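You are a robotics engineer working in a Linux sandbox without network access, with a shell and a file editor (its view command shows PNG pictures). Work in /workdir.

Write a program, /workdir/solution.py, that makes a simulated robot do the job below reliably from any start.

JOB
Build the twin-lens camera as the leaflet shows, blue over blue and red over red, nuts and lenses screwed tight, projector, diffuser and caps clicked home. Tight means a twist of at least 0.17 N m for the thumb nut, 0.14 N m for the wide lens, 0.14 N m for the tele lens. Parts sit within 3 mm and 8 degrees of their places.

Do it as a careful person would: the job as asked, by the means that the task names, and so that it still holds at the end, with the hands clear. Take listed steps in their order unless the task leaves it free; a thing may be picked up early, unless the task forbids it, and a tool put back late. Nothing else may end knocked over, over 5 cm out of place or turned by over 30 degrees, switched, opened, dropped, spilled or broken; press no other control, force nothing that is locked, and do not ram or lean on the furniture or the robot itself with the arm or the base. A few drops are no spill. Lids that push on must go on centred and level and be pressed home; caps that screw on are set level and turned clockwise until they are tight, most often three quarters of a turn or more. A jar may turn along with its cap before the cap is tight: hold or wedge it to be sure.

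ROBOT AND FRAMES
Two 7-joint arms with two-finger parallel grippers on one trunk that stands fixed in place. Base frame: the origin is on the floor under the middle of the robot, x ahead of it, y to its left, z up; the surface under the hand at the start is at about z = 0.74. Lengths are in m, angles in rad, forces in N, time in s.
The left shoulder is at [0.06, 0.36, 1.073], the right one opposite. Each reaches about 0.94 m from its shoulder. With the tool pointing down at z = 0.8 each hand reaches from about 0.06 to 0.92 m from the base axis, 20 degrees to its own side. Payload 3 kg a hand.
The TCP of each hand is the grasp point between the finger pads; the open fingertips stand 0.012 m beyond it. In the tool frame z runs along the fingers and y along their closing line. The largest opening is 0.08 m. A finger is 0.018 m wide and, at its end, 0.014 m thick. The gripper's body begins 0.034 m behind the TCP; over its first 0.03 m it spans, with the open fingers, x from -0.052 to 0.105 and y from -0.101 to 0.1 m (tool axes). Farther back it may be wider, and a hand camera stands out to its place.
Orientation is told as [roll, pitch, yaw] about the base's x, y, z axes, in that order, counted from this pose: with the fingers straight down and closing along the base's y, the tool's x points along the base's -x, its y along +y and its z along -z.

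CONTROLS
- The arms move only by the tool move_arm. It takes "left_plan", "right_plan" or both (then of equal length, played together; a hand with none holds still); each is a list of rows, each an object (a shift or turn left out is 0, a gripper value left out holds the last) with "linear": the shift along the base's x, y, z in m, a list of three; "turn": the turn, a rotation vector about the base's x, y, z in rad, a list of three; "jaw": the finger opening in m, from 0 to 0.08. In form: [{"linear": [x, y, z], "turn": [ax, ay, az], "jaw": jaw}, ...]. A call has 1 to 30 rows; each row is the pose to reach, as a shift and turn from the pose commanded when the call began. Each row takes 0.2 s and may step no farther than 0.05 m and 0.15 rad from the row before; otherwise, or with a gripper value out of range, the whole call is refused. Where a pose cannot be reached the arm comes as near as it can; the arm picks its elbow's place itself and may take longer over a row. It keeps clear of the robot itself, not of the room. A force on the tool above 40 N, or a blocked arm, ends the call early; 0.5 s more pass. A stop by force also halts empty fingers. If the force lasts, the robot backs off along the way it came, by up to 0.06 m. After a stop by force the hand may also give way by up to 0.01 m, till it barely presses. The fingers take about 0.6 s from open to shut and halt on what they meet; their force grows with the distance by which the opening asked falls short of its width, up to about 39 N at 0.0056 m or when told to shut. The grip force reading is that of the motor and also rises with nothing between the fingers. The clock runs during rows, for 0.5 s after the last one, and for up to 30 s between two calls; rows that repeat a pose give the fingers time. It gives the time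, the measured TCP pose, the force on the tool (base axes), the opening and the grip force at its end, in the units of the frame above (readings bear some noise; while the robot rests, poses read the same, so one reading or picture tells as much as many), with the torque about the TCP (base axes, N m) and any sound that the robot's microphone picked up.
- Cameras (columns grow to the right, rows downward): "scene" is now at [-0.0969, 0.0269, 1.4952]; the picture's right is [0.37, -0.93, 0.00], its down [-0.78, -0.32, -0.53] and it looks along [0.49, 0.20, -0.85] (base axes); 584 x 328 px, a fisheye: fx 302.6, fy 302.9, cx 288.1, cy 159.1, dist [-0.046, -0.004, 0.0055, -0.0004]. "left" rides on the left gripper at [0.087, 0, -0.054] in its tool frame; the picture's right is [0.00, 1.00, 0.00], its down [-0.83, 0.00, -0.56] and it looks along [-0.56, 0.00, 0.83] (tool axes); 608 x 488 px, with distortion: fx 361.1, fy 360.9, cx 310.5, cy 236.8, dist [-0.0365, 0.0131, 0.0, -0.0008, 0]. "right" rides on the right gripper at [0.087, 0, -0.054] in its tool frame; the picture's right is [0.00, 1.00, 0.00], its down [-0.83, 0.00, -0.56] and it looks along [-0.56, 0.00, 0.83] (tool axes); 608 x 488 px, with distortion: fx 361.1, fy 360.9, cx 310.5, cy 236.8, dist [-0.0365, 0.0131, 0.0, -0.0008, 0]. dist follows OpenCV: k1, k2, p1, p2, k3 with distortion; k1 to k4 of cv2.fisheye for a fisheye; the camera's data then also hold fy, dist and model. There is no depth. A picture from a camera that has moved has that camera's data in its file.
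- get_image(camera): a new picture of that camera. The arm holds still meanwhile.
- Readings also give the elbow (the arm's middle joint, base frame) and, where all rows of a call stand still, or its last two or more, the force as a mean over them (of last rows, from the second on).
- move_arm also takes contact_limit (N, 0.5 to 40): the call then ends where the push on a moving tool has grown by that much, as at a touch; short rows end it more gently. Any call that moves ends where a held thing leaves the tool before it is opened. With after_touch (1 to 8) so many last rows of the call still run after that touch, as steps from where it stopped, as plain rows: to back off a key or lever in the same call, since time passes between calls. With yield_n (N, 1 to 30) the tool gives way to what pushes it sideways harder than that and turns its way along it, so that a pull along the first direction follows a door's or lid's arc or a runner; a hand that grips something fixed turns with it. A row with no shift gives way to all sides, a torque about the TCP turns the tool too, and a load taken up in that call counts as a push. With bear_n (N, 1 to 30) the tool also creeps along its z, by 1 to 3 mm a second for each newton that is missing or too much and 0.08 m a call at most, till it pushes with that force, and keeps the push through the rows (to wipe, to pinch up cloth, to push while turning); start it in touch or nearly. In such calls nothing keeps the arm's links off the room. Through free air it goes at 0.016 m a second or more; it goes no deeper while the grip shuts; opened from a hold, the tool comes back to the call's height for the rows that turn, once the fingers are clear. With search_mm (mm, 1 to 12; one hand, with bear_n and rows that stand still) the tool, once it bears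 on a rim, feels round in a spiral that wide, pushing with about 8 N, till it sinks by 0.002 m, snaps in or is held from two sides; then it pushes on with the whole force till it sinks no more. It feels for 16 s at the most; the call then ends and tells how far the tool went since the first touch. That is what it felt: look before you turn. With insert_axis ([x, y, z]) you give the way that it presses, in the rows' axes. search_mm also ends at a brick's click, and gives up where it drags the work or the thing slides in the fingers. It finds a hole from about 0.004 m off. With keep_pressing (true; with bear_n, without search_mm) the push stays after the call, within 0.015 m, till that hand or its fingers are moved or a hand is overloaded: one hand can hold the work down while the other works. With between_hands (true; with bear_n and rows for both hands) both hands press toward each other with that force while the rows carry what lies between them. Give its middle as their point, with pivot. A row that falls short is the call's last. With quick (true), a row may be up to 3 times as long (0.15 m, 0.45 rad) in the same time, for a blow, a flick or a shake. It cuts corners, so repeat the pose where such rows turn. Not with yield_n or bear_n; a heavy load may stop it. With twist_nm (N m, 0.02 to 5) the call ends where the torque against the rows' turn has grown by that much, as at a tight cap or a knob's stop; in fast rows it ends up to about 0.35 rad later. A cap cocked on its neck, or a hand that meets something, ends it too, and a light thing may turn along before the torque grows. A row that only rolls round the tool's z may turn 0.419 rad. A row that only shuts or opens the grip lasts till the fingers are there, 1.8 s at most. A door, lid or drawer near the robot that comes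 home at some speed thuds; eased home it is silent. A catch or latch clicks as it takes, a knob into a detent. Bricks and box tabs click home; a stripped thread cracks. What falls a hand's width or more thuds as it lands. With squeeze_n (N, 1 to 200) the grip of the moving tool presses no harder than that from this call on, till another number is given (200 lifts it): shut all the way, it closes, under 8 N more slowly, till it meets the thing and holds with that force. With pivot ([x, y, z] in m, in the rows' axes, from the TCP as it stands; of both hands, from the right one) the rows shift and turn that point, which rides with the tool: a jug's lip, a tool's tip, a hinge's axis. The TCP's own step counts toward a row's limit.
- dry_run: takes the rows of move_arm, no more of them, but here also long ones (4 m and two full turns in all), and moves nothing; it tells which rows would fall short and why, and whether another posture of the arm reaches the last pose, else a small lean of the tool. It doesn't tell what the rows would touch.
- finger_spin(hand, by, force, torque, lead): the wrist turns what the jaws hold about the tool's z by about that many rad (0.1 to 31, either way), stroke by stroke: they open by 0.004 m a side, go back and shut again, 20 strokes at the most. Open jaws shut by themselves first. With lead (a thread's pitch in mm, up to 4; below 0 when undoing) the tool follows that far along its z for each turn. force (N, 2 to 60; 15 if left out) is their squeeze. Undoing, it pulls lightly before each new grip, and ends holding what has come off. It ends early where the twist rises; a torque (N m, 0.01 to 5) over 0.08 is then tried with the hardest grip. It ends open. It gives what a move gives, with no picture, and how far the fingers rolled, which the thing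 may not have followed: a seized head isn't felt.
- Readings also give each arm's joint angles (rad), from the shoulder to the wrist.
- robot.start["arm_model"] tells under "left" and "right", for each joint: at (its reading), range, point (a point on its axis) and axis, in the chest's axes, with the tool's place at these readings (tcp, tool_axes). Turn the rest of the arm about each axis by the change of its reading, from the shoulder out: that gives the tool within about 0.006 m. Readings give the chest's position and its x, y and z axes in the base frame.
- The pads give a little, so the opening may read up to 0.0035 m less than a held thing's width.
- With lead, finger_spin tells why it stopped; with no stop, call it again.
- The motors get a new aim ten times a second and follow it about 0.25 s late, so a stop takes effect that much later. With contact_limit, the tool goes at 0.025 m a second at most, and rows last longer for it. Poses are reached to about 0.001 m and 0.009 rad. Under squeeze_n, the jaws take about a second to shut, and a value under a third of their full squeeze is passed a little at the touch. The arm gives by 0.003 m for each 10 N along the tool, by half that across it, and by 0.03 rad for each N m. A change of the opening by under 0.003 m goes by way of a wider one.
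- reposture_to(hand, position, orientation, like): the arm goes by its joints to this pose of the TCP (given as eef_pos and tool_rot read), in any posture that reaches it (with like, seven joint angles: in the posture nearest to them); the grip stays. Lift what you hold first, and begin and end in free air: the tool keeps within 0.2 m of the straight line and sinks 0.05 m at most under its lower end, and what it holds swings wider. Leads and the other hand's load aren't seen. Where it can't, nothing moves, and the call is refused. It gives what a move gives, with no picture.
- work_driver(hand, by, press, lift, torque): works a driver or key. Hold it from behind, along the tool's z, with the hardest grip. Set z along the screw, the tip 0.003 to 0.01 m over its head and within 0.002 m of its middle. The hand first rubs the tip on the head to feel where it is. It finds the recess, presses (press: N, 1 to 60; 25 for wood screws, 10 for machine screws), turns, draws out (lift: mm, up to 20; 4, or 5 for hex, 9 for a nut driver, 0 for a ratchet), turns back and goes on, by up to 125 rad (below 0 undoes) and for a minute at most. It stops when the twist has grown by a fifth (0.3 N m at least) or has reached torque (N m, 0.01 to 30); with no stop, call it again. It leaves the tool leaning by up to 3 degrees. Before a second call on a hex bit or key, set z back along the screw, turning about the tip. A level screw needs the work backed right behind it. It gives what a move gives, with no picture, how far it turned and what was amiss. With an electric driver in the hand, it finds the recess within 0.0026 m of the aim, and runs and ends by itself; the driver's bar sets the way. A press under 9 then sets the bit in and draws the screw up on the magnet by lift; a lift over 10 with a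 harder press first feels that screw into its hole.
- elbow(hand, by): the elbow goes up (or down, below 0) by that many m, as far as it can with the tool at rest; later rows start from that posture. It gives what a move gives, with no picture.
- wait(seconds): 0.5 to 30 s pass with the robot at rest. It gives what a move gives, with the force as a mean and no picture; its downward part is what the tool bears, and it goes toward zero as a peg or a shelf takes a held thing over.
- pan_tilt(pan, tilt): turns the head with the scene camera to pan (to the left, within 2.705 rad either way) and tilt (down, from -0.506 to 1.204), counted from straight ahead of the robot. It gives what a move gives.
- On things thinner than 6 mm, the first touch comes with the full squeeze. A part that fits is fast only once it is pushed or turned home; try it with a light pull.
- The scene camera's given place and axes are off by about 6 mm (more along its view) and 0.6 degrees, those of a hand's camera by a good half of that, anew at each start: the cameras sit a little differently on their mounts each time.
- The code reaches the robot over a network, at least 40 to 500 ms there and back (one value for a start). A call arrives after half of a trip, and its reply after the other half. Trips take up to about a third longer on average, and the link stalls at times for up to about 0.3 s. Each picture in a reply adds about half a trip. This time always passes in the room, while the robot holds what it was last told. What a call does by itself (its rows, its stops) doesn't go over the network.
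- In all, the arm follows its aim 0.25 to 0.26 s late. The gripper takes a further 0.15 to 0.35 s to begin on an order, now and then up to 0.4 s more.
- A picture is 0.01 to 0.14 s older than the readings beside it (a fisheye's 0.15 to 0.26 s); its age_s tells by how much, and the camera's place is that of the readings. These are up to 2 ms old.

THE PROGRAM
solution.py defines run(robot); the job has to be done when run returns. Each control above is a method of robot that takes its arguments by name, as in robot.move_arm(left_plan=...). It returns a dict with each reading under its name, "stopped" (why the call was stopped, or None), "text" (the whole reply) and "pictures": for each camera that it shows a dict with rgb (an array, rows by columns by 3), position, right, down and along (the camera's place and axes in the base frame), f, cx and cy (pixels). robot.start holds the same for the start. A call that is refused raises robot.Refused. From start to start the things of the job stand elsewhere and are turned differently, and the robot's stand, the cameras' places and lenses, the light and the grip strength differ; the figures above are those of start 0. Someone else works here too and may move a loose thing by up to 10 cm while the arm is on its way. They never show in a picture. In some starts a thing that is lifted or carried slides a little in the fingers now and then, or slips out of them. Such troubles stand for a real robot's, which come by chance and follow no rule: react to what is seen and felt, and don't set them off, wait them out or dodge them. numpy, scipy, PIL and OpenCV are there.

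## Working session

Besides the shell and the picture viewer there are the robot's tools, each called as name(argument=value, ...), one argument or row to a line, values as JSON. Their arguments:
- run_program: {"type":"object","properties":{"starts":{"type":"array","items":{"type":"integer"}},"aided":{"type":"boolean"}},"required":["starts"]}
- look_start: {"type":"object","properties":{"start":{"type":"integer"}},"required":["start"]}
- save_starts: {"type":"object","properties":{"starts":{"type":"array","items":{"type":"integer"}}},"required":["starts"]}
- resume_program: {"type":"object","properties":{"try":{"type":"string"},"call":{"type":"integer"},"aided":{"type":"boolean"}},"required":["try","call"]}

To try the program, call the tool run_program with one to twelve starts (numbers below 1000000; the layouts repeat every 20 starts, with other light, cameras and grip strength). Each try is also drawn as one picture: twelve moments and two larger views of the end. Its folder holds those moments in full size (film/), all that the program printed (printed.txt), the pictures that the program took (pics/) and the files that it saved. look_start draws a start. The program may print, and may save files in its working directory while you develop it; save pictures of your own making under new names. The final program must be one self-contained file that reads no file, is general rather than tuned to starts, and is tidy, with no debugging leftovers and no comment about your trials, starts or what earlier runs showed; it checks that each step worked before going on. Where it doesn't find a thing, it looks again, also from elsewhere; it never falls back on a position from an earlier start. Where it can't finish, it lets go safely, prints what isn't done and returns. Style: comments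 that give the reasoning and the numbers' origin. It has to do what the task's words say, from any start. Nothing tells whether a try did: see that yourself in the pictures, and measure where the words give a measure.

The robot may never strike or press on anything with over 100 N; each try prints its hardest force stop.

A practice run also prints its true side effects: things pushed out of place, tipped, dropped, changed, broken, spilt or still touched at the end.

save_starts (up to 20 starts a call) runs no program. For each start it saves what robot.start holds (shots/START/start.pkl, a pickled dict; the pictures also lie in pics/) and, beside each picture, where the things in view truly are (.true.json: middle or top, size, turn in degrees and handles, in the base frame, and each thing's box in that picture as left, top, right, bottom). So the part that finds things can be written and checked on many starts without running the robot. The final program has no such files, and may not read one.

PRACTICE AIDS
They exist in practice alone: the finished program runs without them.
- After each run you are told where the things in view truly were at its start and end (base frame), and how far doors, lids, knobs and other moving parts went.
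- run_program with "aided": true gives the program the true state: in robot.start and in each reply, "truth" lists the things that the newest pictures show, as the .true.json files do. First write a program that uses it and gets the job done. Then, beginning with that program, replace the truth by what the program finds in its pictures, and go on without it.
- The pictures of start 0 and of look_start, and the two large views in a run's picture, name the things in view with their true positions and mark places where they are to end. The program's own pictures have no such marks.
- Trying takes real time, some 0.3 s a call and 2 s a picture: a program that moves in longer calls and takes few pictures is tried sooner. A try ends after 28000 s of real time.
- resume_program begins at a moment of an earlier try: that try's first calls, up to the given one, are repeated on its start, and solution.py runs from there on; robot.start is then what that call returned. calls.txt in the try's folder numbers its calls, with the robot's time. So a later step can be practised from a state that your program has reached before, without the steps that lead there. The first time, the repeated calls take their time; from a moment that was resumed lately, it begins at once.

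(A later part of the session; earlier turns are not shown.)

```bash
cd /workdir && cat src/p2_vision.py src/p3_find.py
```

```text
# ---------------------------------------------------------------- seeing

def camera_axes(picture):
    axes = np.transpose([picture["right"], picture["down"], picture["along"]])
    return Rotation.from_matrix(axes).as_matrix()


class View:
    """A hand camera's picture, with its colour masks and the fingers that stand in it."""

    def __init__(self, picture, hand, mount, table_tint=None):
        self.hand, self.told_axes = hand, camera_axes(picture)
        self.focal = np.array([picture["f"], picture["fy"]])
        self.centre = np.array([picture["cx"], picture["cy"]])
        self.dist = np.array(picture["dist"], float)
        self.rgb = picture["rgb"].astype(np.float32)
        self.size = np.array(self.rgb.shape[1::-1])
        self.tint, self.masks = colour_masks(self.rgb, table_tint)
        self.remount(mount)

    def remount(self, mount):
        """Places the camera by its offset from the TCP and a small turn, in its own axes."""
        self.position = self.hand.position + self.told_axes @ mount[:3]
        self.axes = self.told_axes @ spin(mount[3:])

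    def project(self, points):
        seen = (points - self.position) @ self.axes
        # Clipped well outside the picture, where the lens formula would fold back.
        xy = np.clip(seen[..., :2] / np.maximum(seen[..., 2:], MM), -1.5, 1.5)
        x, y, r2 = xy[..., 0], xy[..., 1], (xy ** 2).sum(-1)
        k1, k2, p1, p2, k3 = self.dist
        gain = 1 + r2 * (k1 + r2 * (k2 + r2 * k3))
        bent = np.stack([x * gain + 2 * p1 * x * y + p2 * (r2 + 2 * x * x),
                         y * gain + 2 * p2 * x * y + p1 * (r2 + 2 * y * y)], -1)
        return bent * self.focal + self.centre

    def rays(self, pixels):
        bent = (np.reshape(pixels, (-1, 1, 2)) - self.centre) / self.focal
        xy = cv2.undistortPoints(bent, np.eye(3), self.dist).reshape(-1, 2)
        return np.c_[xy, np.ones(len(xy))] @ self.axes.T

    def on_level(self, pixels, level):
        rays = self.rays(pixels)
        return self.position + rays * (level - self.position[2]) / np.minimum(rays[:, 2:], -1e-3)

    def inside(self, pixels, margin=1):
        return ((pixels >= margin) & (pixels <= self.size - 1 - margin)).all(-1)

    def cast(self, things, rays):
        """Depth, colour and index of the first thing on each ray; -1 where there is none."""
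        depth, colour = np.full(len(rays), np.inf), np.full(len(rays), TABLE)
        index = np.full(len(rays), -1)
        for k, thing in enumerate(things):
            hit, shade = thing.cast(self.position, rays)
            first = hit < depth
            depth[first], colour[first], index[first] = hit[first], shade[first], k
        return depth, colour, index


def colour_masks(rgb, tint):
    """Sorts pixels by their colour relative to the teal table, which cancels the light's cast.

    Colours are log ratios. Relative to the table, (red/green, blue/green) is (0.22, 0) for grey,
    (1.15, 0) red, (-0.2, 0.5) blue, (0.55, 0.6) purple, (0.36, -0.7) gold and (-0.24, -0.26)
    green; the limits lie between those. Dark and light overlap, for gloss and shadow.
    """
    log = np.log(cv2.GaussianBlur(rgb, (0, 0), 0.7) + 4)
    ratios, light = log[..., ::2] - log[..., 1:2], log.mean(2)
    if tint is None:
        # Of the large areas in view the table is the least red.
        tint = np.array([np.percentile(ratios[..., 0], 10), np.median(ratios[..., 1])])
        for _ in range(3):
            tint = np.median(ratios[np.linalg.norm(ratios - tint, axis=2) < 0.08], 0)
    red, blue = np.moveaxis(ratios - tint, 2, 0)
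    teal = np.hypot(red, blue) < 0.05
    light -= np.median(light[teal] if teal.any() else light)
    grey = (red > 0.11) & (red < 0.45) & (abs(blue) < 0.2)
    # 25 px is wider than any part's bore looks from the nearest view.
    pit = cv2.morphologyEx(light, cv2.MORPH_BLACKHAT, np.ones((25, 25), np.uint8))
    masks = np.ones((ANY + 1,) + light.shape, bool)
    masks[TABLE] = (red > -0.12) & (red < 0.11) & (abs(blue) < 0.11) & (light > -1)
    masks[DARK] = grey & (light < -0.15) | (light < -0.6) & (red < 0.45) & (abs(blue) < 0.25)
    masks[LIGHT] = grey & (light > -0.35)
    masks[GOLD] = (blue < -0.22) & (red > 0.08)
    masks[PURPLE] = (blue > 0.2) & (red > 0.3)
    masks[BLUE] = (blue > 0.2) & (red < 0.17)
    masks[RED] = (red > 0.5) & (abs(blue) < 0.25)
    masks[GREEN] = (blue < -0.1) & (red < 0.08)
    masks[HOLE] = pit > 0.2
    masks[PLAIN] = masks[LIGHT] & (pit < 0.12)
    return tint, masks


def stencil(view, thing, others, halo):
    """Points on the thing that the view should show, with their colours.

    With halo, also points in a band of 2 to 5 mm round its outline, which should show the table.
    """
    outline = view.project(thing.corners())
    per_mm = view.focal[0] * MM / max((thing.position - view.position) @ view.axes[:, 2], 0.05)
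    low = np.maximum(outline.min(0) - 6 * per_mm, 1)
    high = np.minimum(outline.max(0) + 6 * per_mm, view.size - 2)
    if (high - low).min() < 4:
        return np.zeros((0, 3)), np.zeros(0, int)
    step = max(1, np.sqrt((high - low).prod() / 3000))
    columns, rows = (np.arange(a, b, step) for a, b in zip(low, high))
    rays = view.rays(grid(columns, rows))
    depth, colour, index = view.cast([thing, view.hand] + others, rays)
    keep = (index == 0) & (colour != ANY)
    if halo:
        empty = (index < 0).reshape(len(columns), -1).astype(np.uint8)
        away = cv2.distanceTransform(empty, cv2.DIST_L2, 3).ravel() * step / per_mm
        own = (index != 0).reshape(len(columns), -1).astype(np.uint8)
        near = cv2.distanceTransform(own, cv2.DIST_L2, 3).ravel() * step / per_mm
        band = (away > 2) & (near < 5 + step / per_mm)
        depth[band] = (thing.position - view.position) @ view.axes[:, 2]
        keep |= band
    return view.position + rays[keep] * depth[keep, None], colour[keep]


def agreement(view, points, colours):
    """How well stencils (one for each leading index) fit: 1 is perfect.

    Each colour counts alike, so a thin ring or a small hole weighs as much as a large wall.
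    """
    pixels = np.clip(np.rint(view.project(points)).astype(int), 0, view.size - 1)
    hits = view.masks[colours, pixels[..., 1], pixels[..., 0]]
    shares = [hits[..., colours == c].mean(-1) for c in set(colours) if (colours == c).sum() > 3]
    return np.prod(shares, 0) ** (1 / len(shares)) if shares else np.zeros(points.shape[:-2])


def match(view, thing, others=(), halo=False):
    return float(agreement(view, *stencil(view, thing, list(others), halo)))


def slide(view, thing, reach, turns=(0,), others=(), halo=True):
    """The thing at the level shift (within reach) and turn where its colours fit best."""
    points, colours = stencil(view, thing, list(others), halo)
    if not len(points):
        return thing
    # 80 points of each colour are enough to rank the places.
    few = np.concatenate([np.flatnonzero(colours == c)[::1 + (colours == c).sum() // 80]
                          for c in set(colours)])
    points, colours = points[few] - thing.position, colours[few]
    steps = np.linspace(-reach, reach, 1 + 2 * max(5, int(reach / (4 * MM))))
    shifts = grid(steps, steps, [0])
    scores = np.array([agreement(view, (thing.position + shifts)[:, None] + points @ rz(turn).T,
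                                 colours) for turn in turns])
    best = scores >= scores.max() - 0.01
    k = np.argmax(best.sum(1))
    return thing.moved(shifts[best[k]].mean(0), UP * turns[k])


Edges = namedtuple("Edges", "points normals pixels expected")


def borders(view, things, others, margin):
    """Points on the things' visible colour borders, with their pixels and normals."""
    points, tangents = map(np.vstack, zip(*(thing.edges(view.position) for thing in things)))
    pixels = view.project(points)
    along = view.project(points + tangents * 0.1 * MM) - pixels
    normals = along[:, ::-1] * (1, -1) / (np.linalg.norm(along, axis=1, keepdims=True) + 1e-9)
    keep = view.inside(pixels, margin)
    points, pixels, normals = points[keep], pixels[keep], normals[keep]
    if not len(points):
        return points, pixels, normals
    scene = [view.hand, *things, *others]
    # A point is hidden by anything more than 0.5% nearer the camera, or next to a finger.
    visible = view.cast(scene, points - view.position)[0] > 0.995
    (_, colour_a, index_a), (_, colour_b, index_b) = (
        view.cast(scene, view.rays(pixels + side * normals)) for side in (-1, 1))
    keep = visible & (colour_a != colour_b) & (index_a != 0) & (index_b != 0)
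    keep &= (colour_a != PLAIN) & (colour_b != PLAIN)
    return points[keep], pixels[keep], normals[keep]


def find_edges(view, things, others, width):
    """Pairs the things' borders with the nearest strong edges in the picture."""
    points, pixels, normals = borders(view, things, others, width + 2)
    if not len(points):
        return Edges(points, normals, pixels, 0)
    offsets = np.arange(-width - 1, width + 1.1, 0.25)
    across = (pixels[:, None] + normals[:, None] * offsets[:, None]).astype(np.float32)
    profile = cv2.remap(view.rgb, across[..., 0], across[..., 1], cv2.INTER_LINEAR)
    profile = cv2.GaussianBlur(profile, (9, 1), 2, borderType=cv2.BORDER_REPLICATE)
    slope, offsets = np.linalg.norm(profile[:, 4:] - profile[:, :-4], axis=2), offsets[2:-2]
    peaks = (slope[:, 1:-1] >= slope[:, :-2]) & (slope[:, 1:-1] >= slope[:, 2:])
    appeal = slope[:, 1:-1] * peaks * np.exp(-0.5 * (offsets[1:-1] / width) ** 2)
    row, peak = np.arange(len(points)), appeal.argmax(1) + 1
    before, top, after = (slope[row, peak + k] for k in (-1, 0, 1))
    offset = offsets[peak] + 0.125 * (after - before) / np.maximum(2 * top - before - after, 1e-3)
    # Grain alone gives slopes of up to 4 grey levels a pixel.
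    keep = (appeal.max(1) > 0) & (top > 5)
    found = pixels + normals * offset[:, None]
    return Edges(points[keep], normals[keep], found[keep], len(points))


def solve(residuals, spread, start):
    """Robust Gauss-Newton on pixel residuals; spread is each unknown's prior deviation."""
    free, x = np.flatnonzero(spread), np.array(start, float)
    prior = np.diag(1 / np.asarray(spread, float)[free] ** 2)
    for scale in (2, 1, 0.5, 0.5):
        r = residuals(x)
        slopes = np.array([residuals(x + 1e-5 * np.eye(len(x))[k]) - r for k in free]) / 1e-5
        weighted = slopes / (1 + (r / scale) ** 2)
        x[free] -= np.linalg.solve(weighted @ slopes.T + prior, weighted @ r + prior @ x[free])
    return x


def fit(view, things, spread, others=(), axes=np.eye(3), widths=(4, 2, 1.5)):
    """Moves things as one body onto the picture's edges.

    spread gives the prior deviation of three shifts and three turns along axes; 0 holds one
    fixed. Returns the moved things and the share of their edges that lie within a pixel.
    """
    origin, x, share = things[0].position, np.zeros(6), 0

    def placed(x):
        shift, turn = axes @ x[:3], axes @ x[3:]
        arms = [thing.position - origin for thing in things]
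        return [t.moved(shift + spin(turn) @ arm - arm, turn) for t, arm in zip(things, arms)]

    for width in widths:
        edges = find_edges(view, placed(x), list(others), width)
        if len(edges.points) < 8:
            return placed(x), 0
        arms = (edges.points - origin - axes @ x[:3]) @ spin(axes @ x[3:])

        def residuals(x):
            points = origin + axes @ x[:3] + arms @ spin(axes @ x[3:]).T
            return ((view.project(points) - edges.pixels) * edges.normals).sum(1)

        x = solve(residuals, spread, x)
        share = (abs(residuals(x)) < 1).sum() / edges.expected
    return placed(x), share


def rake(view, thing, spans, others, axes):
    """Tries every move within spans (three shifts, three turns along axes), 2.5 px apart, and
    gives the thing after the one that lays most of its borders on edges."""
    points, pixels, normals = borders(view, [thing], others, 2)
    if len(points) < 8:
        return thing
    few = slice(None, None, 1 + len(points) // 150)
    arms, pixels, normals = points[few] - thing.position, pixels[few], normals[few]

    def project(moves):
        turns = Rotation.from_rotvec(moves[:, 3:] @ axes.T).as_matrix().transpose(0, 2, 1)
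        return view.project((thing.position + moves[:, :3] @ axes.T)[:, None] + arms @ turns)

    sweeps = np.percentile(abs(((project(np.diag(spans)) - pixels) * normals).sum(2)), 85, axis=1)
    shares = grid(*(np.arange(-n, n + 1) / max(n, 1) for n in np.minimum(sweeps // 2.5, 10)))
    smooth = cv2.GaussianBlur(view.rgb, (0, 0), 1)
    across, down = (cv2.Sobel(smooth, -1, *order) / 8 for order in ((1, 0), (0, 1)))
    tensor = np.stack([across * across, 2 * across * down, down * down], -1).sum(2)
    weights, scores = normals[:, [0, 0, 1]] * normals[:, [0, 1, 1]], []
    for batch in np.array_split(shares, 1 + len(shares) // 2000):
        at = np.clip(np.rint(project(batch * spans)).astype(int), 0, view.size - 1)
        slope = np.sqrt(abs((tensor[at[..., 1], at[..., 0]] * weights).sum(2)))
        # A slope of 4 grey levels a pixel counts half; of equal moves the smaller wins.
        scores.append((slope / (slope + 4)).mean(1) - 0.01 * (batch ** 2).sum(1))
    move = shares[np.concatenate(scores).argmax()] * spans
    return thing.moved(axes @ move[:3], axes @ move[3:])


def pin_down(view, starts, spans, others=(), axes=np.eye(3)):
    """The best fit within spans of any of the starts, and the share of its edges that fit.

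    A fit alone may lock on to a neighbouring edge once its start is 1.5 mm off.
    """
    starts = [starts[0]] + [rake(view, start, spans, others, axes) for start in starts]
    fits = [fit(view, [start], np.array(spans) / 3, others, axes, (3, 2, 1.5)) for start in starts]
    (thing,), share = max(fits, key=lambda found: found[1])
    return thing, share


def fit_mount(views, thing, mount, others=()):
    """Solves for the camera's mount and the thing's place together, from views all round it.

    An error of the mount turns with the hand while the thing stays put; that tells them apart.
    """
    others, x = list(others), np.zeros(10)
    # The priors are the stated mount errors, then a wide one for x, y and yaw and 1 mm for z.
    spread = np.r_[[4 * MM] * 3, [0.006] * 3, 0.02, 0.02, MM, 0.1]
    loose = (5 * MM, 5 * MM, 3 * MM, 0.005, 0.005, 0.03)
    seen = [fit(v, [slide(v, thing, 10 * MM, (0,), others)], loose, others)[0][0] for v in views]
    for width in (2, 2, 1.5):
        edges = [find_edges(view, [t], others, width) for view, t in zip(views, seen)]
        local = [t.local(e.points) for t, e in zip(seen, edges)]

        def residuals(x):
            placed, rows = thing.moved(x[6:9], UP * x[9]), []
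            for view, e, points in zip(views, edges, local):
                view.remount(mount + x[:6])
                rows.append(((view.project(placed.point(points)) - e.pixels) * e.normals).sum(1))
            return np.concatenate(rows)

        x = solve(residuals, spread, x)
        share = (abs(residuals(x)) < 1).sum() / max(1, sum(e.expected for e in edges))
        seen = [thing.moved(x[6:9], UP * x[9])] * len(views)
    return mount + x[:6], seen[0], share


# ---------------------------------------------------------------- finding

# For each small part, the colour of a blob that gives it away, the blob's height over the
# table, and the least and greatest width that the blob may have (mm).
SEEDS = {"board": (GREEN, 2, 15, 50), "filter": (GOLD, 8, 10, 30), "baffle": (DARK, 12, 22, 55),
         "projector": (PURPLE, 17, 14, 38), "spacer": (HOLE, 30, 3, 13), "nut": (HOLE, 14, 3, 11),
         "diffuser": (LIGHT, 12, 16, 36), "wide": (DARK, 24, 28, 70), "tele": (DARK, 32, 26, 70),
         "blue cap": (BLUE, 7, 32, 60), "red cap": (RED, 7, 26, 50)}
# Whole parts in plain sight match at over 0.85; other things that are taken for them, under 0.7.
GOOD_MATCH = 0.72
# Parts that are not round, with the turn after which they look the same again.
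KEYED = {"base": 2 * np.pi, "plate": 2 * np.pi, "board": np.pi}


def blobs(view, colour, level, least, most):
    """Where blobs of this colour and width (mm) would lie if they were at this level."""
    mask = view.masks[colour].astype(np.uint8)
    if colour == HOLE:
        mask &= cv2.blur(view.masks[LIGHT].astype(np.float32), (15, 15)) > 0.4
    elif colour == GREEN:
        # A board's barrel splits its green into corners, which are joined again here.
        mask = cv2.morphologyEx(mask, cv2.MORPH_OPEN, np.ones((3, 3), np.uint8))
        mask |= view.masks[DARK] & (cv2.dilate(mask, np.ones((9, 9), np.uint8)) > 0)
    _, _, stats, centres = cv2.connectedComponentsWithStats(mask)
    if len(stats) < 2:
        return np.zeros((0, 3))
    places = view.on_level(centres[1:], level)
    distance = (places - view.position) @ view.axes[:, 2]
    width = np.sqrt(stats[1:, cv2.CC_STAT_AREA] * 4 / np.pi) * distance / view.focal[0] / MM
    return places[(width > least) & (width < most) & (distance < 0.6)]


def in_sight(view, thing, others=()):
    """The share of the thing's outline that is in the picture and hidden by nothing else."""
    points = thing.edges(view.position)[0][::3]
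    hidden = view.cast([view.hand, *others], points - view.position)[0] < 0.995
    return float((view.inside(view.project(points), 2) & ~hidden).mean())


def spread_of(thing, shift=3 * MM, turn=0.05):
    """The prior for a thing that stands level at a known height."""
    return shift, shift, 0, 0, 0, turn if thing.kind in KEYED else 0


def locate(view, thing, reach, others=(), swing=0.1):
    """The thing fitted to the view, and its match.

    It is looked for within reach (m) and swing (rad) of where it is thought to be.
    """
    others, turns = list(others), (0,)
    if thing.kind in KEYED:
        # Steps that move the thing's rim by about 2.5 mm, the smallest turns first.
        turns = np.arange(0, swing, 2.5 * MM / thing.radius)
        turns = np.c_[turns, -turns].ravel()[1:]
    thing = slide(view, thing, reach, turns, others)
    (thing,), _ = fit(view, [thing], spread_of(thing), others)
    if thing.kind == "board":
        # Only the two gold rings tell a board from itself a quarter turn on.
        thing = max(thing, thing.moved(0, UP * np.pi / 2), key=lambda t: match(view, t, others))
    return thing, match(view, thing, others, halo=True)


def guesses(view, kind, table):
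    """Rough places for a kind of part; base and plate bear blue and red 100 mm apart."""
    if kind in SEEDS:
        colour, level, least, most = SEEDS[kind]
        return [Thing(kind, [x, y, table]) for x, y, _ in
                blobs(view, colour, table + level * MM, least, most)]
    found = []
    level, aside = (18, 29.5) if kind == "base" else (9, 0)
    for foot in (0,) if kind == "base" else (PLATE_REST, 0):
        for blue in blobs(view, BLUE, table + (foot + level) * MM, 12, 40):
            for red in blobs(view, RED, table + (foot + level) * MM, 12, 40):
                if abs(flat(red - blue) - 2 * EYE_X * MM) < 8 * MM:
                    axes = rz(np.arctan2(*(red - blue)[1::-1]))
                    middle = (red + blue) / 2 + axes @ [0, aside * MM, -level * MM]
                    found.append(Thing(kind, middle, axes))
    return found


def detect(view, kinds, table, others=()):
    """All things of these kinds that the view shows well, with their matches."""
    found, others = [], list(others)
    for kind in kinds:
        for guess in guesses(view, kind, table):
            if in_sight(view, guess, others) < 0.6 or match(view, guess, others, True) == 0 \
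                    and kind in ("spacer", "nut"):
                continue
            reach, swing = (12 * MM, np.pi / 2) if kind == "board" else (7 * MM, 0.03)
            thing, score = locate(view, guess, reach, others, swing)
            if score > GOOD_MATCH and in_sight(view, thing, others) > 0.7:
                found.append((score, thing))
    return found


def footprint_gap(thing, points):
    """How far points lie, seen from above, outside the thing; negative inside."""
    local, solid = thing.local(np.atleast_2d(points))[:, :2], thing.solids[0]
    if solid.half is None:
        return np.linalg.norm(local, axis=1) - thing.radius
    return (abs(local) - solid.half).max(1)


def elect(sightings, wanted):
    """Picks the things that most and best sightings agree on; wanted lists a kind for each."""
    def support(thing):
        return sum(score - 0.65 for score, other in sightings if other.kind == thing.kind
                   and flat(other.position - thing.position) < 12 * MM)

    chosen, wanted = [], list(wanted)
    for _, thing in sorted(sightings, key=lambda s: (s[1].kind in SEEDS, -support(s[1]), -s[0])):
        if thing.kind in wanted and all(footprint_gap(c, thing.position) > 3 * MM for c in chosen):
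            wanted.remove(thing.kind)
            chosen.append(thing)
    return chosen


class Ground:
    """A plan of the table in cells of 4 mm: where bare table has been seen."""

    CELL = 4 * MM

    def __init__(self, level):
        self.xs, self.ys = np.arange(0.1, 1.05, self.CELL), np.arange(-0.75, 0.95, self.CELL)
        self.cells = grid(self.xs, self.ys, [level]).reshape(len(self.xs), -1, 3)
        self.bare = np.zeros(self.cells.shape[:2], bool)
        self.seen = self.bare.copy()

    def add(self, view):
        pixels = np.rint(view.project(self.cells)).astype(int)
        inside = view.inside(pixels) & ((self.cells - view.position) @ view.axes[:, 2] > 0)
        bare = cv2.medianBlur(view.masks[TABLE].astype(np.uint8), 3) > 0
        self.seen |= inside
        self.bare[inside] |= bare[pixels[inside][:, 1], pixels[inside][:, 0]]

    def leaflet(self):
        """The middle and heading of the leaflet's lower edge, or None.

        That edge is 420 mm long, with bare table before it and beside it but none behind.
        """
        sign = np.where(self.bare, 1.0, -1.0) * self.seen
        steps = np.arange(-66, 67) * self.CELL
        offsets, best = grid(steps, steps, [0]), (0.7, None)
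        for heading in np.radians(np.arange(-46, 47, 2)):
            depth, side, _ = abs(offsets @ rz(heading)).T
            behind = (offsets @ rz(heading))[:, 0] > 0
            zones = ((1, ~behind & (depth < 0.012) & (side < 0.21)),
                     (-1, behind & (depth < 0.012) & (side < 0.21)),
                     (-1, behind & (depth < 0.06) & (side < 0.21)),
                     (1, (depth < 0.016) & (side > 0.21) & (side < 0.24)))
            kernel = sum(want * zone / zone.sum() for want, zone in zones) / len(zones)
            score = cv2.filter2D(sign, -1, kernel.reshape(len(steps), -1),
                                 borderType=cv2.BORDER_CONSTANT)
            if score.max() > best[0]:
                best = score.max(), (self.cells.reshape(-1, 3)[score.argmax()], heading)
        return best[1]
```

```bash
cd /workdir && cat src/p4_arm.py src/p5_bench.py
```

```text
# ---------------------------------------------------------------- moving

TOOL_DOWN = np.diag([-1.0, 1.0, -1.0])
# With the tool upright at the table's level an arm gets to 0.80 m from its shoulder.
REACH = 0.775
# The last joint has 5.72 rad; this much either way of its middle leaves a little for the elbow.
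WRIST = 2.7


class Trouble(Exception):
    """A step went wrong; it may be tried again."""


def rotation(pose):
    return Rotation.from_euler("xyz", pose[3:]).as_matrix()


def hand_at(pose, opening=0.0):
    return fingers(pose[:3], rotation(pose) @ TOOL_DOWN, opening)


def raised(pose, by):
    return pose + np.r_[0, 0, by, 0, 0, 0]


def drawn_back(pose, by):
    """The pose so far back along the fingers."""
    return pose + np.r_[rotation(pose)[:, 2] * by, 0, 0, 0]


def pose_for(held, position, yaw):
    """The pose, at this yaw of the hand, in which a held part stands upright at position."""
    lean = np.cross(TOOL_DOWN @ held.axes[:, 2], UP)
    size = np.linalg.norm(lean) + 1e-9
    turn = rz(yaw) @ spin(lean / size * np.arcsin(min(size, 1)))
    roll, pitch, heading = Rotation.from_matrix(turn).as_euler("xyz")
    return np.r_[position - turn @ TOOL_DOWN @ held.position, roll, pitch, yaw + wrap(heading - yaw)]


class Arm:
    """One arm. A pose is x, y, z, roll, pitch and yaw; the yaw counts on past half a turn."""

    def __init__(self, robot, side):
        self.robot, self.side, self.sign = robot, side, 1 if side == "left" else -1
        self.shoulder = np.array([0.06, 0.36 * self.sign, 1.073])
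        self.held = None  # The part in the fingers, in the tool's axes.
        self.tint, self.heard = None, ""
        self.read(robot.start)
        picture = robot.start["pictures"][side]
        self.mount = np.r_[(picture["position"] - self.pose[:3]) @ camera_axes(picture), 0, 0, 0]

    def easy_yaw(self, point):
        """The yaw at the middle of the wrist's range, with the tool at this point."""
        return np.arctan2(*(point[:2] - self.shoulder[:2])[::-1]) - self.sign * np.pi / 4

    def wound(self, yaw, point):
        return self.easy_yaw(point) + wrap(yaw - self.easy_yaw(point))

    def reaches(self, pose):
        # The wrist stands 0.21 m behind the TCP, so leaning the hand back adds reach. Over 0.2 m
        # past the robot's middle it would meet the other, parked hand.
        return (flat(drawn_back(pose, 0.21)[:3] - self.shoulder) < REACH
                and pose[1] * self.sign > -0.2 and abs(pose[5] - self.easy_yaw(pose)) < WRIST)

    def load(self, pose=None):
        return self.held.on(hand_at(self.pose if pose is None else pose))

    def read(self, reply):
        position, (roll, pitch, yaw) = (np.array(reply[f"{self.side}_{name}"])
                                        for name in ("eef_pos", "tool_rot"))
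        self.pose = np.r_[position, roll, pitch, self.wound(yaw, position)]
        self.opening = reply[f"{self.side}_opening"]
        self.joints = np.array(reply[f"{self.side}_joint angles"])
        self.twist = reply[f"{self.side}_moment"][2]
        self.heard += "".join(line for line in reply["text"].splitlines() if "heard" in line)

    def rows(self, rows, **options):
        """Plays rows; tells whether they ran to their end."""
        try:
            reply = self.robot.move_arm(**{f"{self.side}_plan": rows}, **options)
        except self.robot.Refused as refusal:
            raise Trouble(f"a move was refused: {refusal}")
        self.read(reply)
        dbg_reply(self, reply, options)  #DBG
        if self.held and self.opening < GRIPS[self.held.kind].width - 5 * MM:
            raise Trouble(f"the {self.held.kind} left the fingers")
        return not reply["stopped"]

    def move(self, *poses, step=0.045, jaw=None, **options):
        """Goes through the poses in straight lines; False if a touch ended the move."""
        path = [self.pose]
        for pose in poses:
            way = pose - path[-1]
            count = 1 + int(max(np.linalg.norm(way[:3]) / step, np.linalg.norm(way[3:]) / 0.13))
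            path += list(path[-1] + way * np.arange(1, count + 1)[:, None] / count)
        grip = {} if jaw is None else {"jaw": jaw}
        # 24 rows turn by less than half a turn, so that their rotation vectors don't flip.
        for first in range(0, len(path) - 1, 24):
            start, *leg = path[first:first + 25]
            rows = [dict(linear=(pose[:3] - start[:3]).tolist(),
                         turn=turn_between(rotation(start), rotation(pose)).tolist(), **grip)
                    for pose in leg]
            if not self.rows(rows, **options):
                return False
            miss = self.pose - leg[-1]
            if np.linalg.norm(miss[:3]) > 10 * MM or np.linalg.norm(miss[3:]) > 0.06:
                raise Trouble(f"the {self.side} arm fell short of its aim")
        return True

    def go(self, *poses, **options):
        """A move through what should be free air."""
        if not self.move(*poses, **options):
            raise Trouble(f"the {self.side} hand met something on its way")

    def unwind(self):
        """Turns of the hand wind joints 1 and 3 against each other, and the elbow then swings
        out sideways, where it may meet the room. This brings it back over the shoulder."""
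        first, second, third, fourth, _, sixth, last = self.joints
        if abs(third) > 0.35 and abs(last + self.sign * np.pi / 4) < WRIST - 0.2:
            before = self.pose  #DBG
            try:
                self.read(self.robot.reposture_to(
                    hand=self.side, position=self.pose[:3].tolist(),
                    orientation=wrap(self.pose[3:]).tolist(),
                    like=[first + third, second, 0, fourth, 0, sixth, last]))
            except self.robot.Refused:
                dbg("  unwind refused")  #DBG
                pass
            dbg("  unwind", self.side, round(third, 2), "->", self.joints[2], (self.pose - before) * 1000)  #DBG

    def settle(self, pose):
        """Each move ends up to 1 mm off at random; small corrections take that out."""
        for _ in range(4):
            miss = pose - self.pose
            if flat(miss) < 0.45 * MM and abs(miss[2]) < MM and abs(miss[3:]).max() < 0.008:
                break
            self.go(pose)

    def feel(self, pose, step=2 * MM):
        """Moves toward the pose until it touches; 2 mm a row keeps the late stop under 10 N."""
        return not self.move(pose, step=step, contact_limit=3)

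    def shut(self, force):
        self.rows([{"jaw": 0}], squeeze_n=force)

    def open(self, opening):
        self.held = None
        self.rows([{"jaw": opening}])

    def look(self):
        # The hand creeps for a moment after a move, and a picture comes without readings.
        self.read(self.robot.wait(seconds=0.5))
        picture = self.robot.get_image(camera=self.side)["pictures"][self.side]
        view = View(picture, hand_at(self.pose, self.opening), self.mount, self.tint)
        self.tint = view.tint
        dbg_view(self, view)  #DBG
        return view


# ---------------------------------------------------------------- the bench

Grip = namedtuple("Grip", "tip width")
# How high over a part's foot the fingertips go, and how wide the part is there (mm). The tips
# are as low as lets them clear the part's neighbours once it is in place.
GRIPS = {kind: Grip(tip * MM, width * MM) for kind, (tip, width) in {
    "board": (4, 26.6), "filter": (8, 19.4), "baffle": (12, 33), "projector": (13, 21.4),
    "spacer": (15, 15.4), "plate": (-4, 47.6), "nut": (6, 23.6), "diffuser": (9, 23),
    "wide": (26, 39.8), "tele": (46, 31), "blue cap": (2.5, 45.6), "red cap": (2.5, 36.6)}.items()}
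TIP = 12 * MM
# The fingers stand this much wider than a part when they come down round it, or let go of it.
WIDE, AJAR = 14 * MM, 8 * MM
# The gripper as the other hand's camera shows it, 5 mm oversize: the slim body, the lump behind
# it, the camera on its stalk, the body's wider top, and the wrist.
BODY = [box((26, 106), -70, -29, ANY), box((29, 27), -70, -36, ANY, at=(-28, 0)),
        box((55, 20), -110, -37, ANY, at=(55, 0)), box((57, 106), -110, -65, ANY),
        box((85, 106), -250, -100, ANY)]
# The leaflet's face as measured in pictures: width, height, and how far it leans back (rad).
LEAFLET = 0.42, 0.265, 0.47
# A hand this high over the table passes over the leaflet.
OVERHEAD = 0.295


class Bench:
    """What is known of the table, and the moves and looks that depend on it."""

    def __init__(self, robot):
        self.arms = [Arm(robot, side) for side in ("left", "right")]
        self.unparked = list(self.arms)
        self.table = 0.74
        self.ground = Ground(self.table)
        self.loose, self.work = [], []  # The work is the base and all that is fitted to it.
        self.fixed, self.leaflet = [], np.zeros((0, 3))
        self.aim, self.shunned = None, []  # The pose being tried, and those that led to trouble.

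    def things(self, near, without=None):
        """The known things that may be in the way of a hand or a look at this point."""
        return [thing for thing in self.loose + self.work + self.fixed if thing is not without
                and flat(thing.position - near[:3]) < 0.2 + thing.radius]

    def obstacles(self, without=None):
        rims = [thing.edges(thing.position + UP)[0][::2]
                for thing in self.loose + self.work + self.fixed if thing is not without]
        return np.vstack(rims + [self.leaflet])

    def gaps(self, pose, opening, points):
        """How much room the fingers' parts and the gripper's body have in this pose."""
        hand = hand_at(pose, opening)
        hand.solids = hand.solids + BODY
        return hand.gaps(points[np.hypot(*(points - pose[:3])[:, :2].T) < 0.25])

    def merit(self, arm, pose, opening, points):
        """Rates a pose by its room, up to 15 mm, then by the wrist's ease; None if it won't do."""
        gaps = self.gaps(pose, opening, points)
        if gaps.min() < 0.5 * MM or not arm.reaches(pose):
            return None
        troubles = sum(flat(pose - bad) < 0.03 and abs(pose[5] - bad[5]) < 0.5
                       for bad in self.shunned)
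        strain = abs(pose[5] - arm.easy_yaw(pose))
        return np.minimum(gaps, 15 * MM).sum() - strain ** 2 * MM - troubles * 0.05

    def travel(self, arm, pose, opening=None):
        """Takes one hand to the pose, with the other one out of its way."""
        for other in [a for a in self.unparked if a is not arm]:
            self.park(other)
        self.unparked = [arm]
        self.cross(arm, pose, opening)
        if arm.pose[2] > pose[2] + 3 * MM:
            arm.go(pose)

    def cross(self, arm, pose, opening=None):
        """Goes to the pose, or to above it, just high enough to clear everything by 15 mm."""
        points, start, end = self.obstacles(), arm.pose.copy(), pose.copy()
        way = end - start
        shares = np.linspace(0, 1, 2 + int(flat(way) / 0.015 + abs(way[5]) / 0.15))[:, None]

        def clear(pose):
            return (self.gaps(pose, max(arm.opening, opening or 0), points).min() > 15 * MM
                    and (not arm.held or arm.load(pose).gaps(points).min() > 15 * MM))

        for level in np.arange(min(start[2], end[2]), 1.2, 0.01):
            start[2], end[2] = max(start[2], level), max(end[2], level)
            if all(clear(pose) for pose in start + shares * (end - start)):
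                break
        arm.go(start, end, jaw=opening)
        arm.unwind()

    def park(self, arm):
        """Takes a hand up in front of its own shoulder, with its slim side to the other arm."""
        self.cross(arm, np.r_[0.6, 0.38 * arm.sign, self.table + 0.34, 0, 0, -arm.sign * np.pi / 2])

    def look(self, arm):
        view = arm.look()
        self.ground.add(view)
        return view

    def look_from(self, arm, pose, opening=None):
        """Looks from this pose, or from as near to it as reach and room allow."""
        pose, points = pose.copy(), self.obstacles()
        out = pose[:2] - arm.shoulder[:2]
        # Drawn in closer than 0.35 m, an arm throws its elbow out behind.
        pose[:2] = arm.shoulder[:2] + out * np.clip(flat(out), 0.35, REACH - 0.02) / flat(out)
        while self.gaps(pose, opening or arm.opening, points).min() < 15 * MM:
            pose = raised(pose, 0.01)
        self.travel(arm, pose, opening)
        return self.look(arm)

    def nearest_arm(self, point):
        return min(self.arms, key=lambda arm: flat(point - arm.shoulder))

    # ------------------------------------------------------------ finding things

    def overviews(self, yaw):
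        """Views of all that the arms reach. They slant by 23 degrees: steeper ones catch glare."""
        for arm, ys in zip(self.arms[::-1], ((-0.3, -0.08), (0.14, 0.36, 0.58))):
            for k, y in enumerate(ys):
                for x in (0.42, 0.55, 0.68)[::(-1) ** k]:
                    pose = np.r_[x, y, self.table + OVERHEAD, 0, 0.2, yaw * arm.sign]
                    yield arm, self.look_from(arm, pose, 0.08)

    def views_round(self, point):
        """Views of a point's surroundings from three sides, and then of the whole table."""
        arm = self.nearest_arm(point)
        for turn in (0, 2, -2):
            yaw = arm.easy_yaw(point) + turn
            yield self.look_from(arm, np.r_[point + rz(yaw) @ (0, 0, 0.19), 0, 0.1, yaw], 0.08)
        for yaw in (0, -1):
            yield from (view for _, view in self.overviews(yaw))

    def survey(self, wanted):
        """Finds the wanted things and the leaflet, and calibrates both cameras on the way."""
        views, sightings = [], []
        for yaw in (0, -1.2, 1):
            for arm, view in self.overviews(yaw):
                views.append((arm, view))
                sightings += detect(view, MODELS, self.table)
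            if not self.take_stock(sightings, wanted):
                break
        if not self.work:
            raise Trouble("the base was not found")
        for arm in self.arms:
            self.calibrate(arm)
        self.ground, sightings = Ground(self.table), []
        for arm, view in views:
            view.remount(arm.mount)
            self.ground.add(view)
            sightings += detect(view, MODELS, self.table)
        base = self.work
        self.take_stock(sightings, wanted)
        self.work = base
        dbg_stock(self, sightings)  #DBG

    def take_stock(self, sightings, wanted):
        """Sets up the bench from the sightings; tells how many things are missing."""
        things = elect(sightings, wanted)
        self.work = [thing for thing in things if thing.kind == "base"]
        self.loose = [thing for thing in things if thing.kind != "base"]
        self.fixed = [Thing("rails", thing.position - UP * PLATE_REST * MM, thing.axes, RAILS)
                      for thing in things if thing.kind == "plate"]
        edge = self.ground.leaflet()
        if edge:
            (middle, heading), (width, height, lean) = edge, LEAFLET
            _, side, up = grid([0], np.linspace(-width / 2, width / 2, 43),
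                               np.linspace(0, height, 40)).T
            self.leaflet = middle + np.c_[up * np.tan(lean), side, up] @ rz(heading).T
        return len(wanted) - len(things)

    def calibrate(self, arm):
        """Finds how the camera sits on the hand, from eight views round the base or a part."""
        thing = self.work[0]
        if flat(thing.position - arm.shoulder) > REACH - 0.05:
            thing = min(self.loose, key=lambda t: abs(flat(t.position - arm.shoulder) - 0.62))
        for _ in range(3):
            views = []
            for k, turn in enumerate(np.linspace(2.2, -2.2, 8)):
                yaw = arm.easy_yaw(thing.position) + turn
                aside = (0, 0.05 * (-1) ** k, 0.13 + 0.03 * (k % 3 == 0))
                views.append(self.look_from(arm, np.r_[thing.position + rz(yaw) @ aside, 0, 0, yaw],
                                            0.08))
            mount, found, share = fit_mount(views, thing, arm.mount,
                                            self.things(thing.position, thing))
            dbg("calibrate", arm.side, thing.kind, mount * 1000, found.position * 1000, share)  #DBG
            if share > 0.6:
                arm.mount = mount
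                if thing is self.work[0]:
                    self.work, self.table = [found], found.position[2]
                return
            thing = self.find_work()[0] if thing is self.work[0] else self.seek(thing.kind, thing)
        raise Trouble(f"the {arm.side} camera could not be calibrated")

    def seek(self, kind, lost=None):
        """Finds a part that is not where it was, and puts it on the bench's list."""
        self.loose = [thing for thing in self.loose if thing is not lost]
        for view in self.views_round((lost or self.work[0]).position):
            known = self.loose + self.work
            found = [(score, thing) for score, thing in detect(view, [kind], self.table, known)
                     if all(footprint_gap(other, thing.position) > 3 * MM for other in known)]
            dbg("seek", kind, [(round(s, 2), t.position * 1000) for s, t in found])  #DBG
            if found:
                self.loose.append(max(found, key=lambda sighting: sighting[0])[1])
                return self.loose[-1]
        raise Trouble(f"no {kind} was found")

    def follow_work(self, view, others, reach=8 * MM, swing=0.06):
        """Updates the work's place, since it slides at a light push; False if it is not seen."""
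        whole = merged(self.work)
        others = others + [t for t in self.things(whole.position) if t not in self.work]
        starts = [whole, locate(view, whole, reach, others, swing)[0]]
        found, share = pin_down(view, starts, (5 * MM, 5 * MM, 0, 0, 0, 0.04), others)
        score = match(view, found, others, halo=True)
        dbg("  work", (found.position - whole.position) * 1000, round(found.yaw - whole.yaw, 4), round(share, 2), round(score, 2), dbg_truth(self.work[0].within(whole).on(found)))  #DBG
        if share < 0.4 or score < 0.6:
            return False
        self.work = [thing.within(whole).on(found) for thing in self.work]
        return True

    def find_work(self):
        for view in self.views_round(self.work[0].position):
            if self.follow_work(view, []) or self.follow_work(view, [], 0.12, 0.5):
                return self.work
        raise Trouble("the base was not found again")

    # ------------------------------------------------------------ choosing grips

    def grips(self, arm, part, leans=(0,)):
        """The poses in which the arm can take the part, with their merits, the best first."""
        grip, points, found = GRIPS[part.kind], self.obstacles(part), []
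        yaws, offsets = np.arange(0, 6.2, np.pi / 24), [0]
        if part.kind == "plate":
            # Only across its width, and anywhere between its rails.
            yaws, offsets = (0, np.pi), np.arange(-48, 49, 12) * MM
        elif part.kind == "board":
            # At these angles its barrel is narrowest; at others it turns between the pads.
            yaws = np.radians(np.arange(15, 360, 30))
        for yaw, lean, offset in grid(part.yaw + np.array(yaws), leans, offsets):
            # A leaning finger's corner, 9 mm off its middle, hangs lower than its tip would.
            position = part.point([offset, 0, grip.tip + TIP + 9 * MM * abs(lean)])
            position[2] = max(position[2], self.table + TIP + 2 * MM)
            pose = np.r_[position, 0, lean, arm.wound(yaw, position)]
            merit = self.merit(arm, pose, grip.width + WIDE, points)
            if merit is not None:
                found.append((merit - 0.03 * abs(lean) - 0.5 * abs(offset), pose))
        return sorted(found, key=lambda option: -option[0])

    def free_places(self, part, arms):
        """Places on bare table that these arms reach: the roomiest and nearest first."""
        bare = cv2.distanceTransform(self.ground.bare.astype(np.uint8), cv2.DIST_L2, 5)
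        spots = self.ground.cells[::4, ::4][bare[::4, ::4] * Ground.CELL > part.radius + 0.015]
        for arm in arms:
            spots = spots[abs(np.hypot(*(spots - arm.shoulder)[:, :2].T) - 0.53) < 0.2]
        room = cKDTree(self.obstacles(part)[:, :2]).query(spots[:, :2])[0] - part.radius
        merits = np.minimum(room, 0.07) - 0.1 * np.hypot(*(spots - part.position)[:, :2].T)
        return [spots[k] for k in np.argsort(-merits) if room[k] > 0.02]
```

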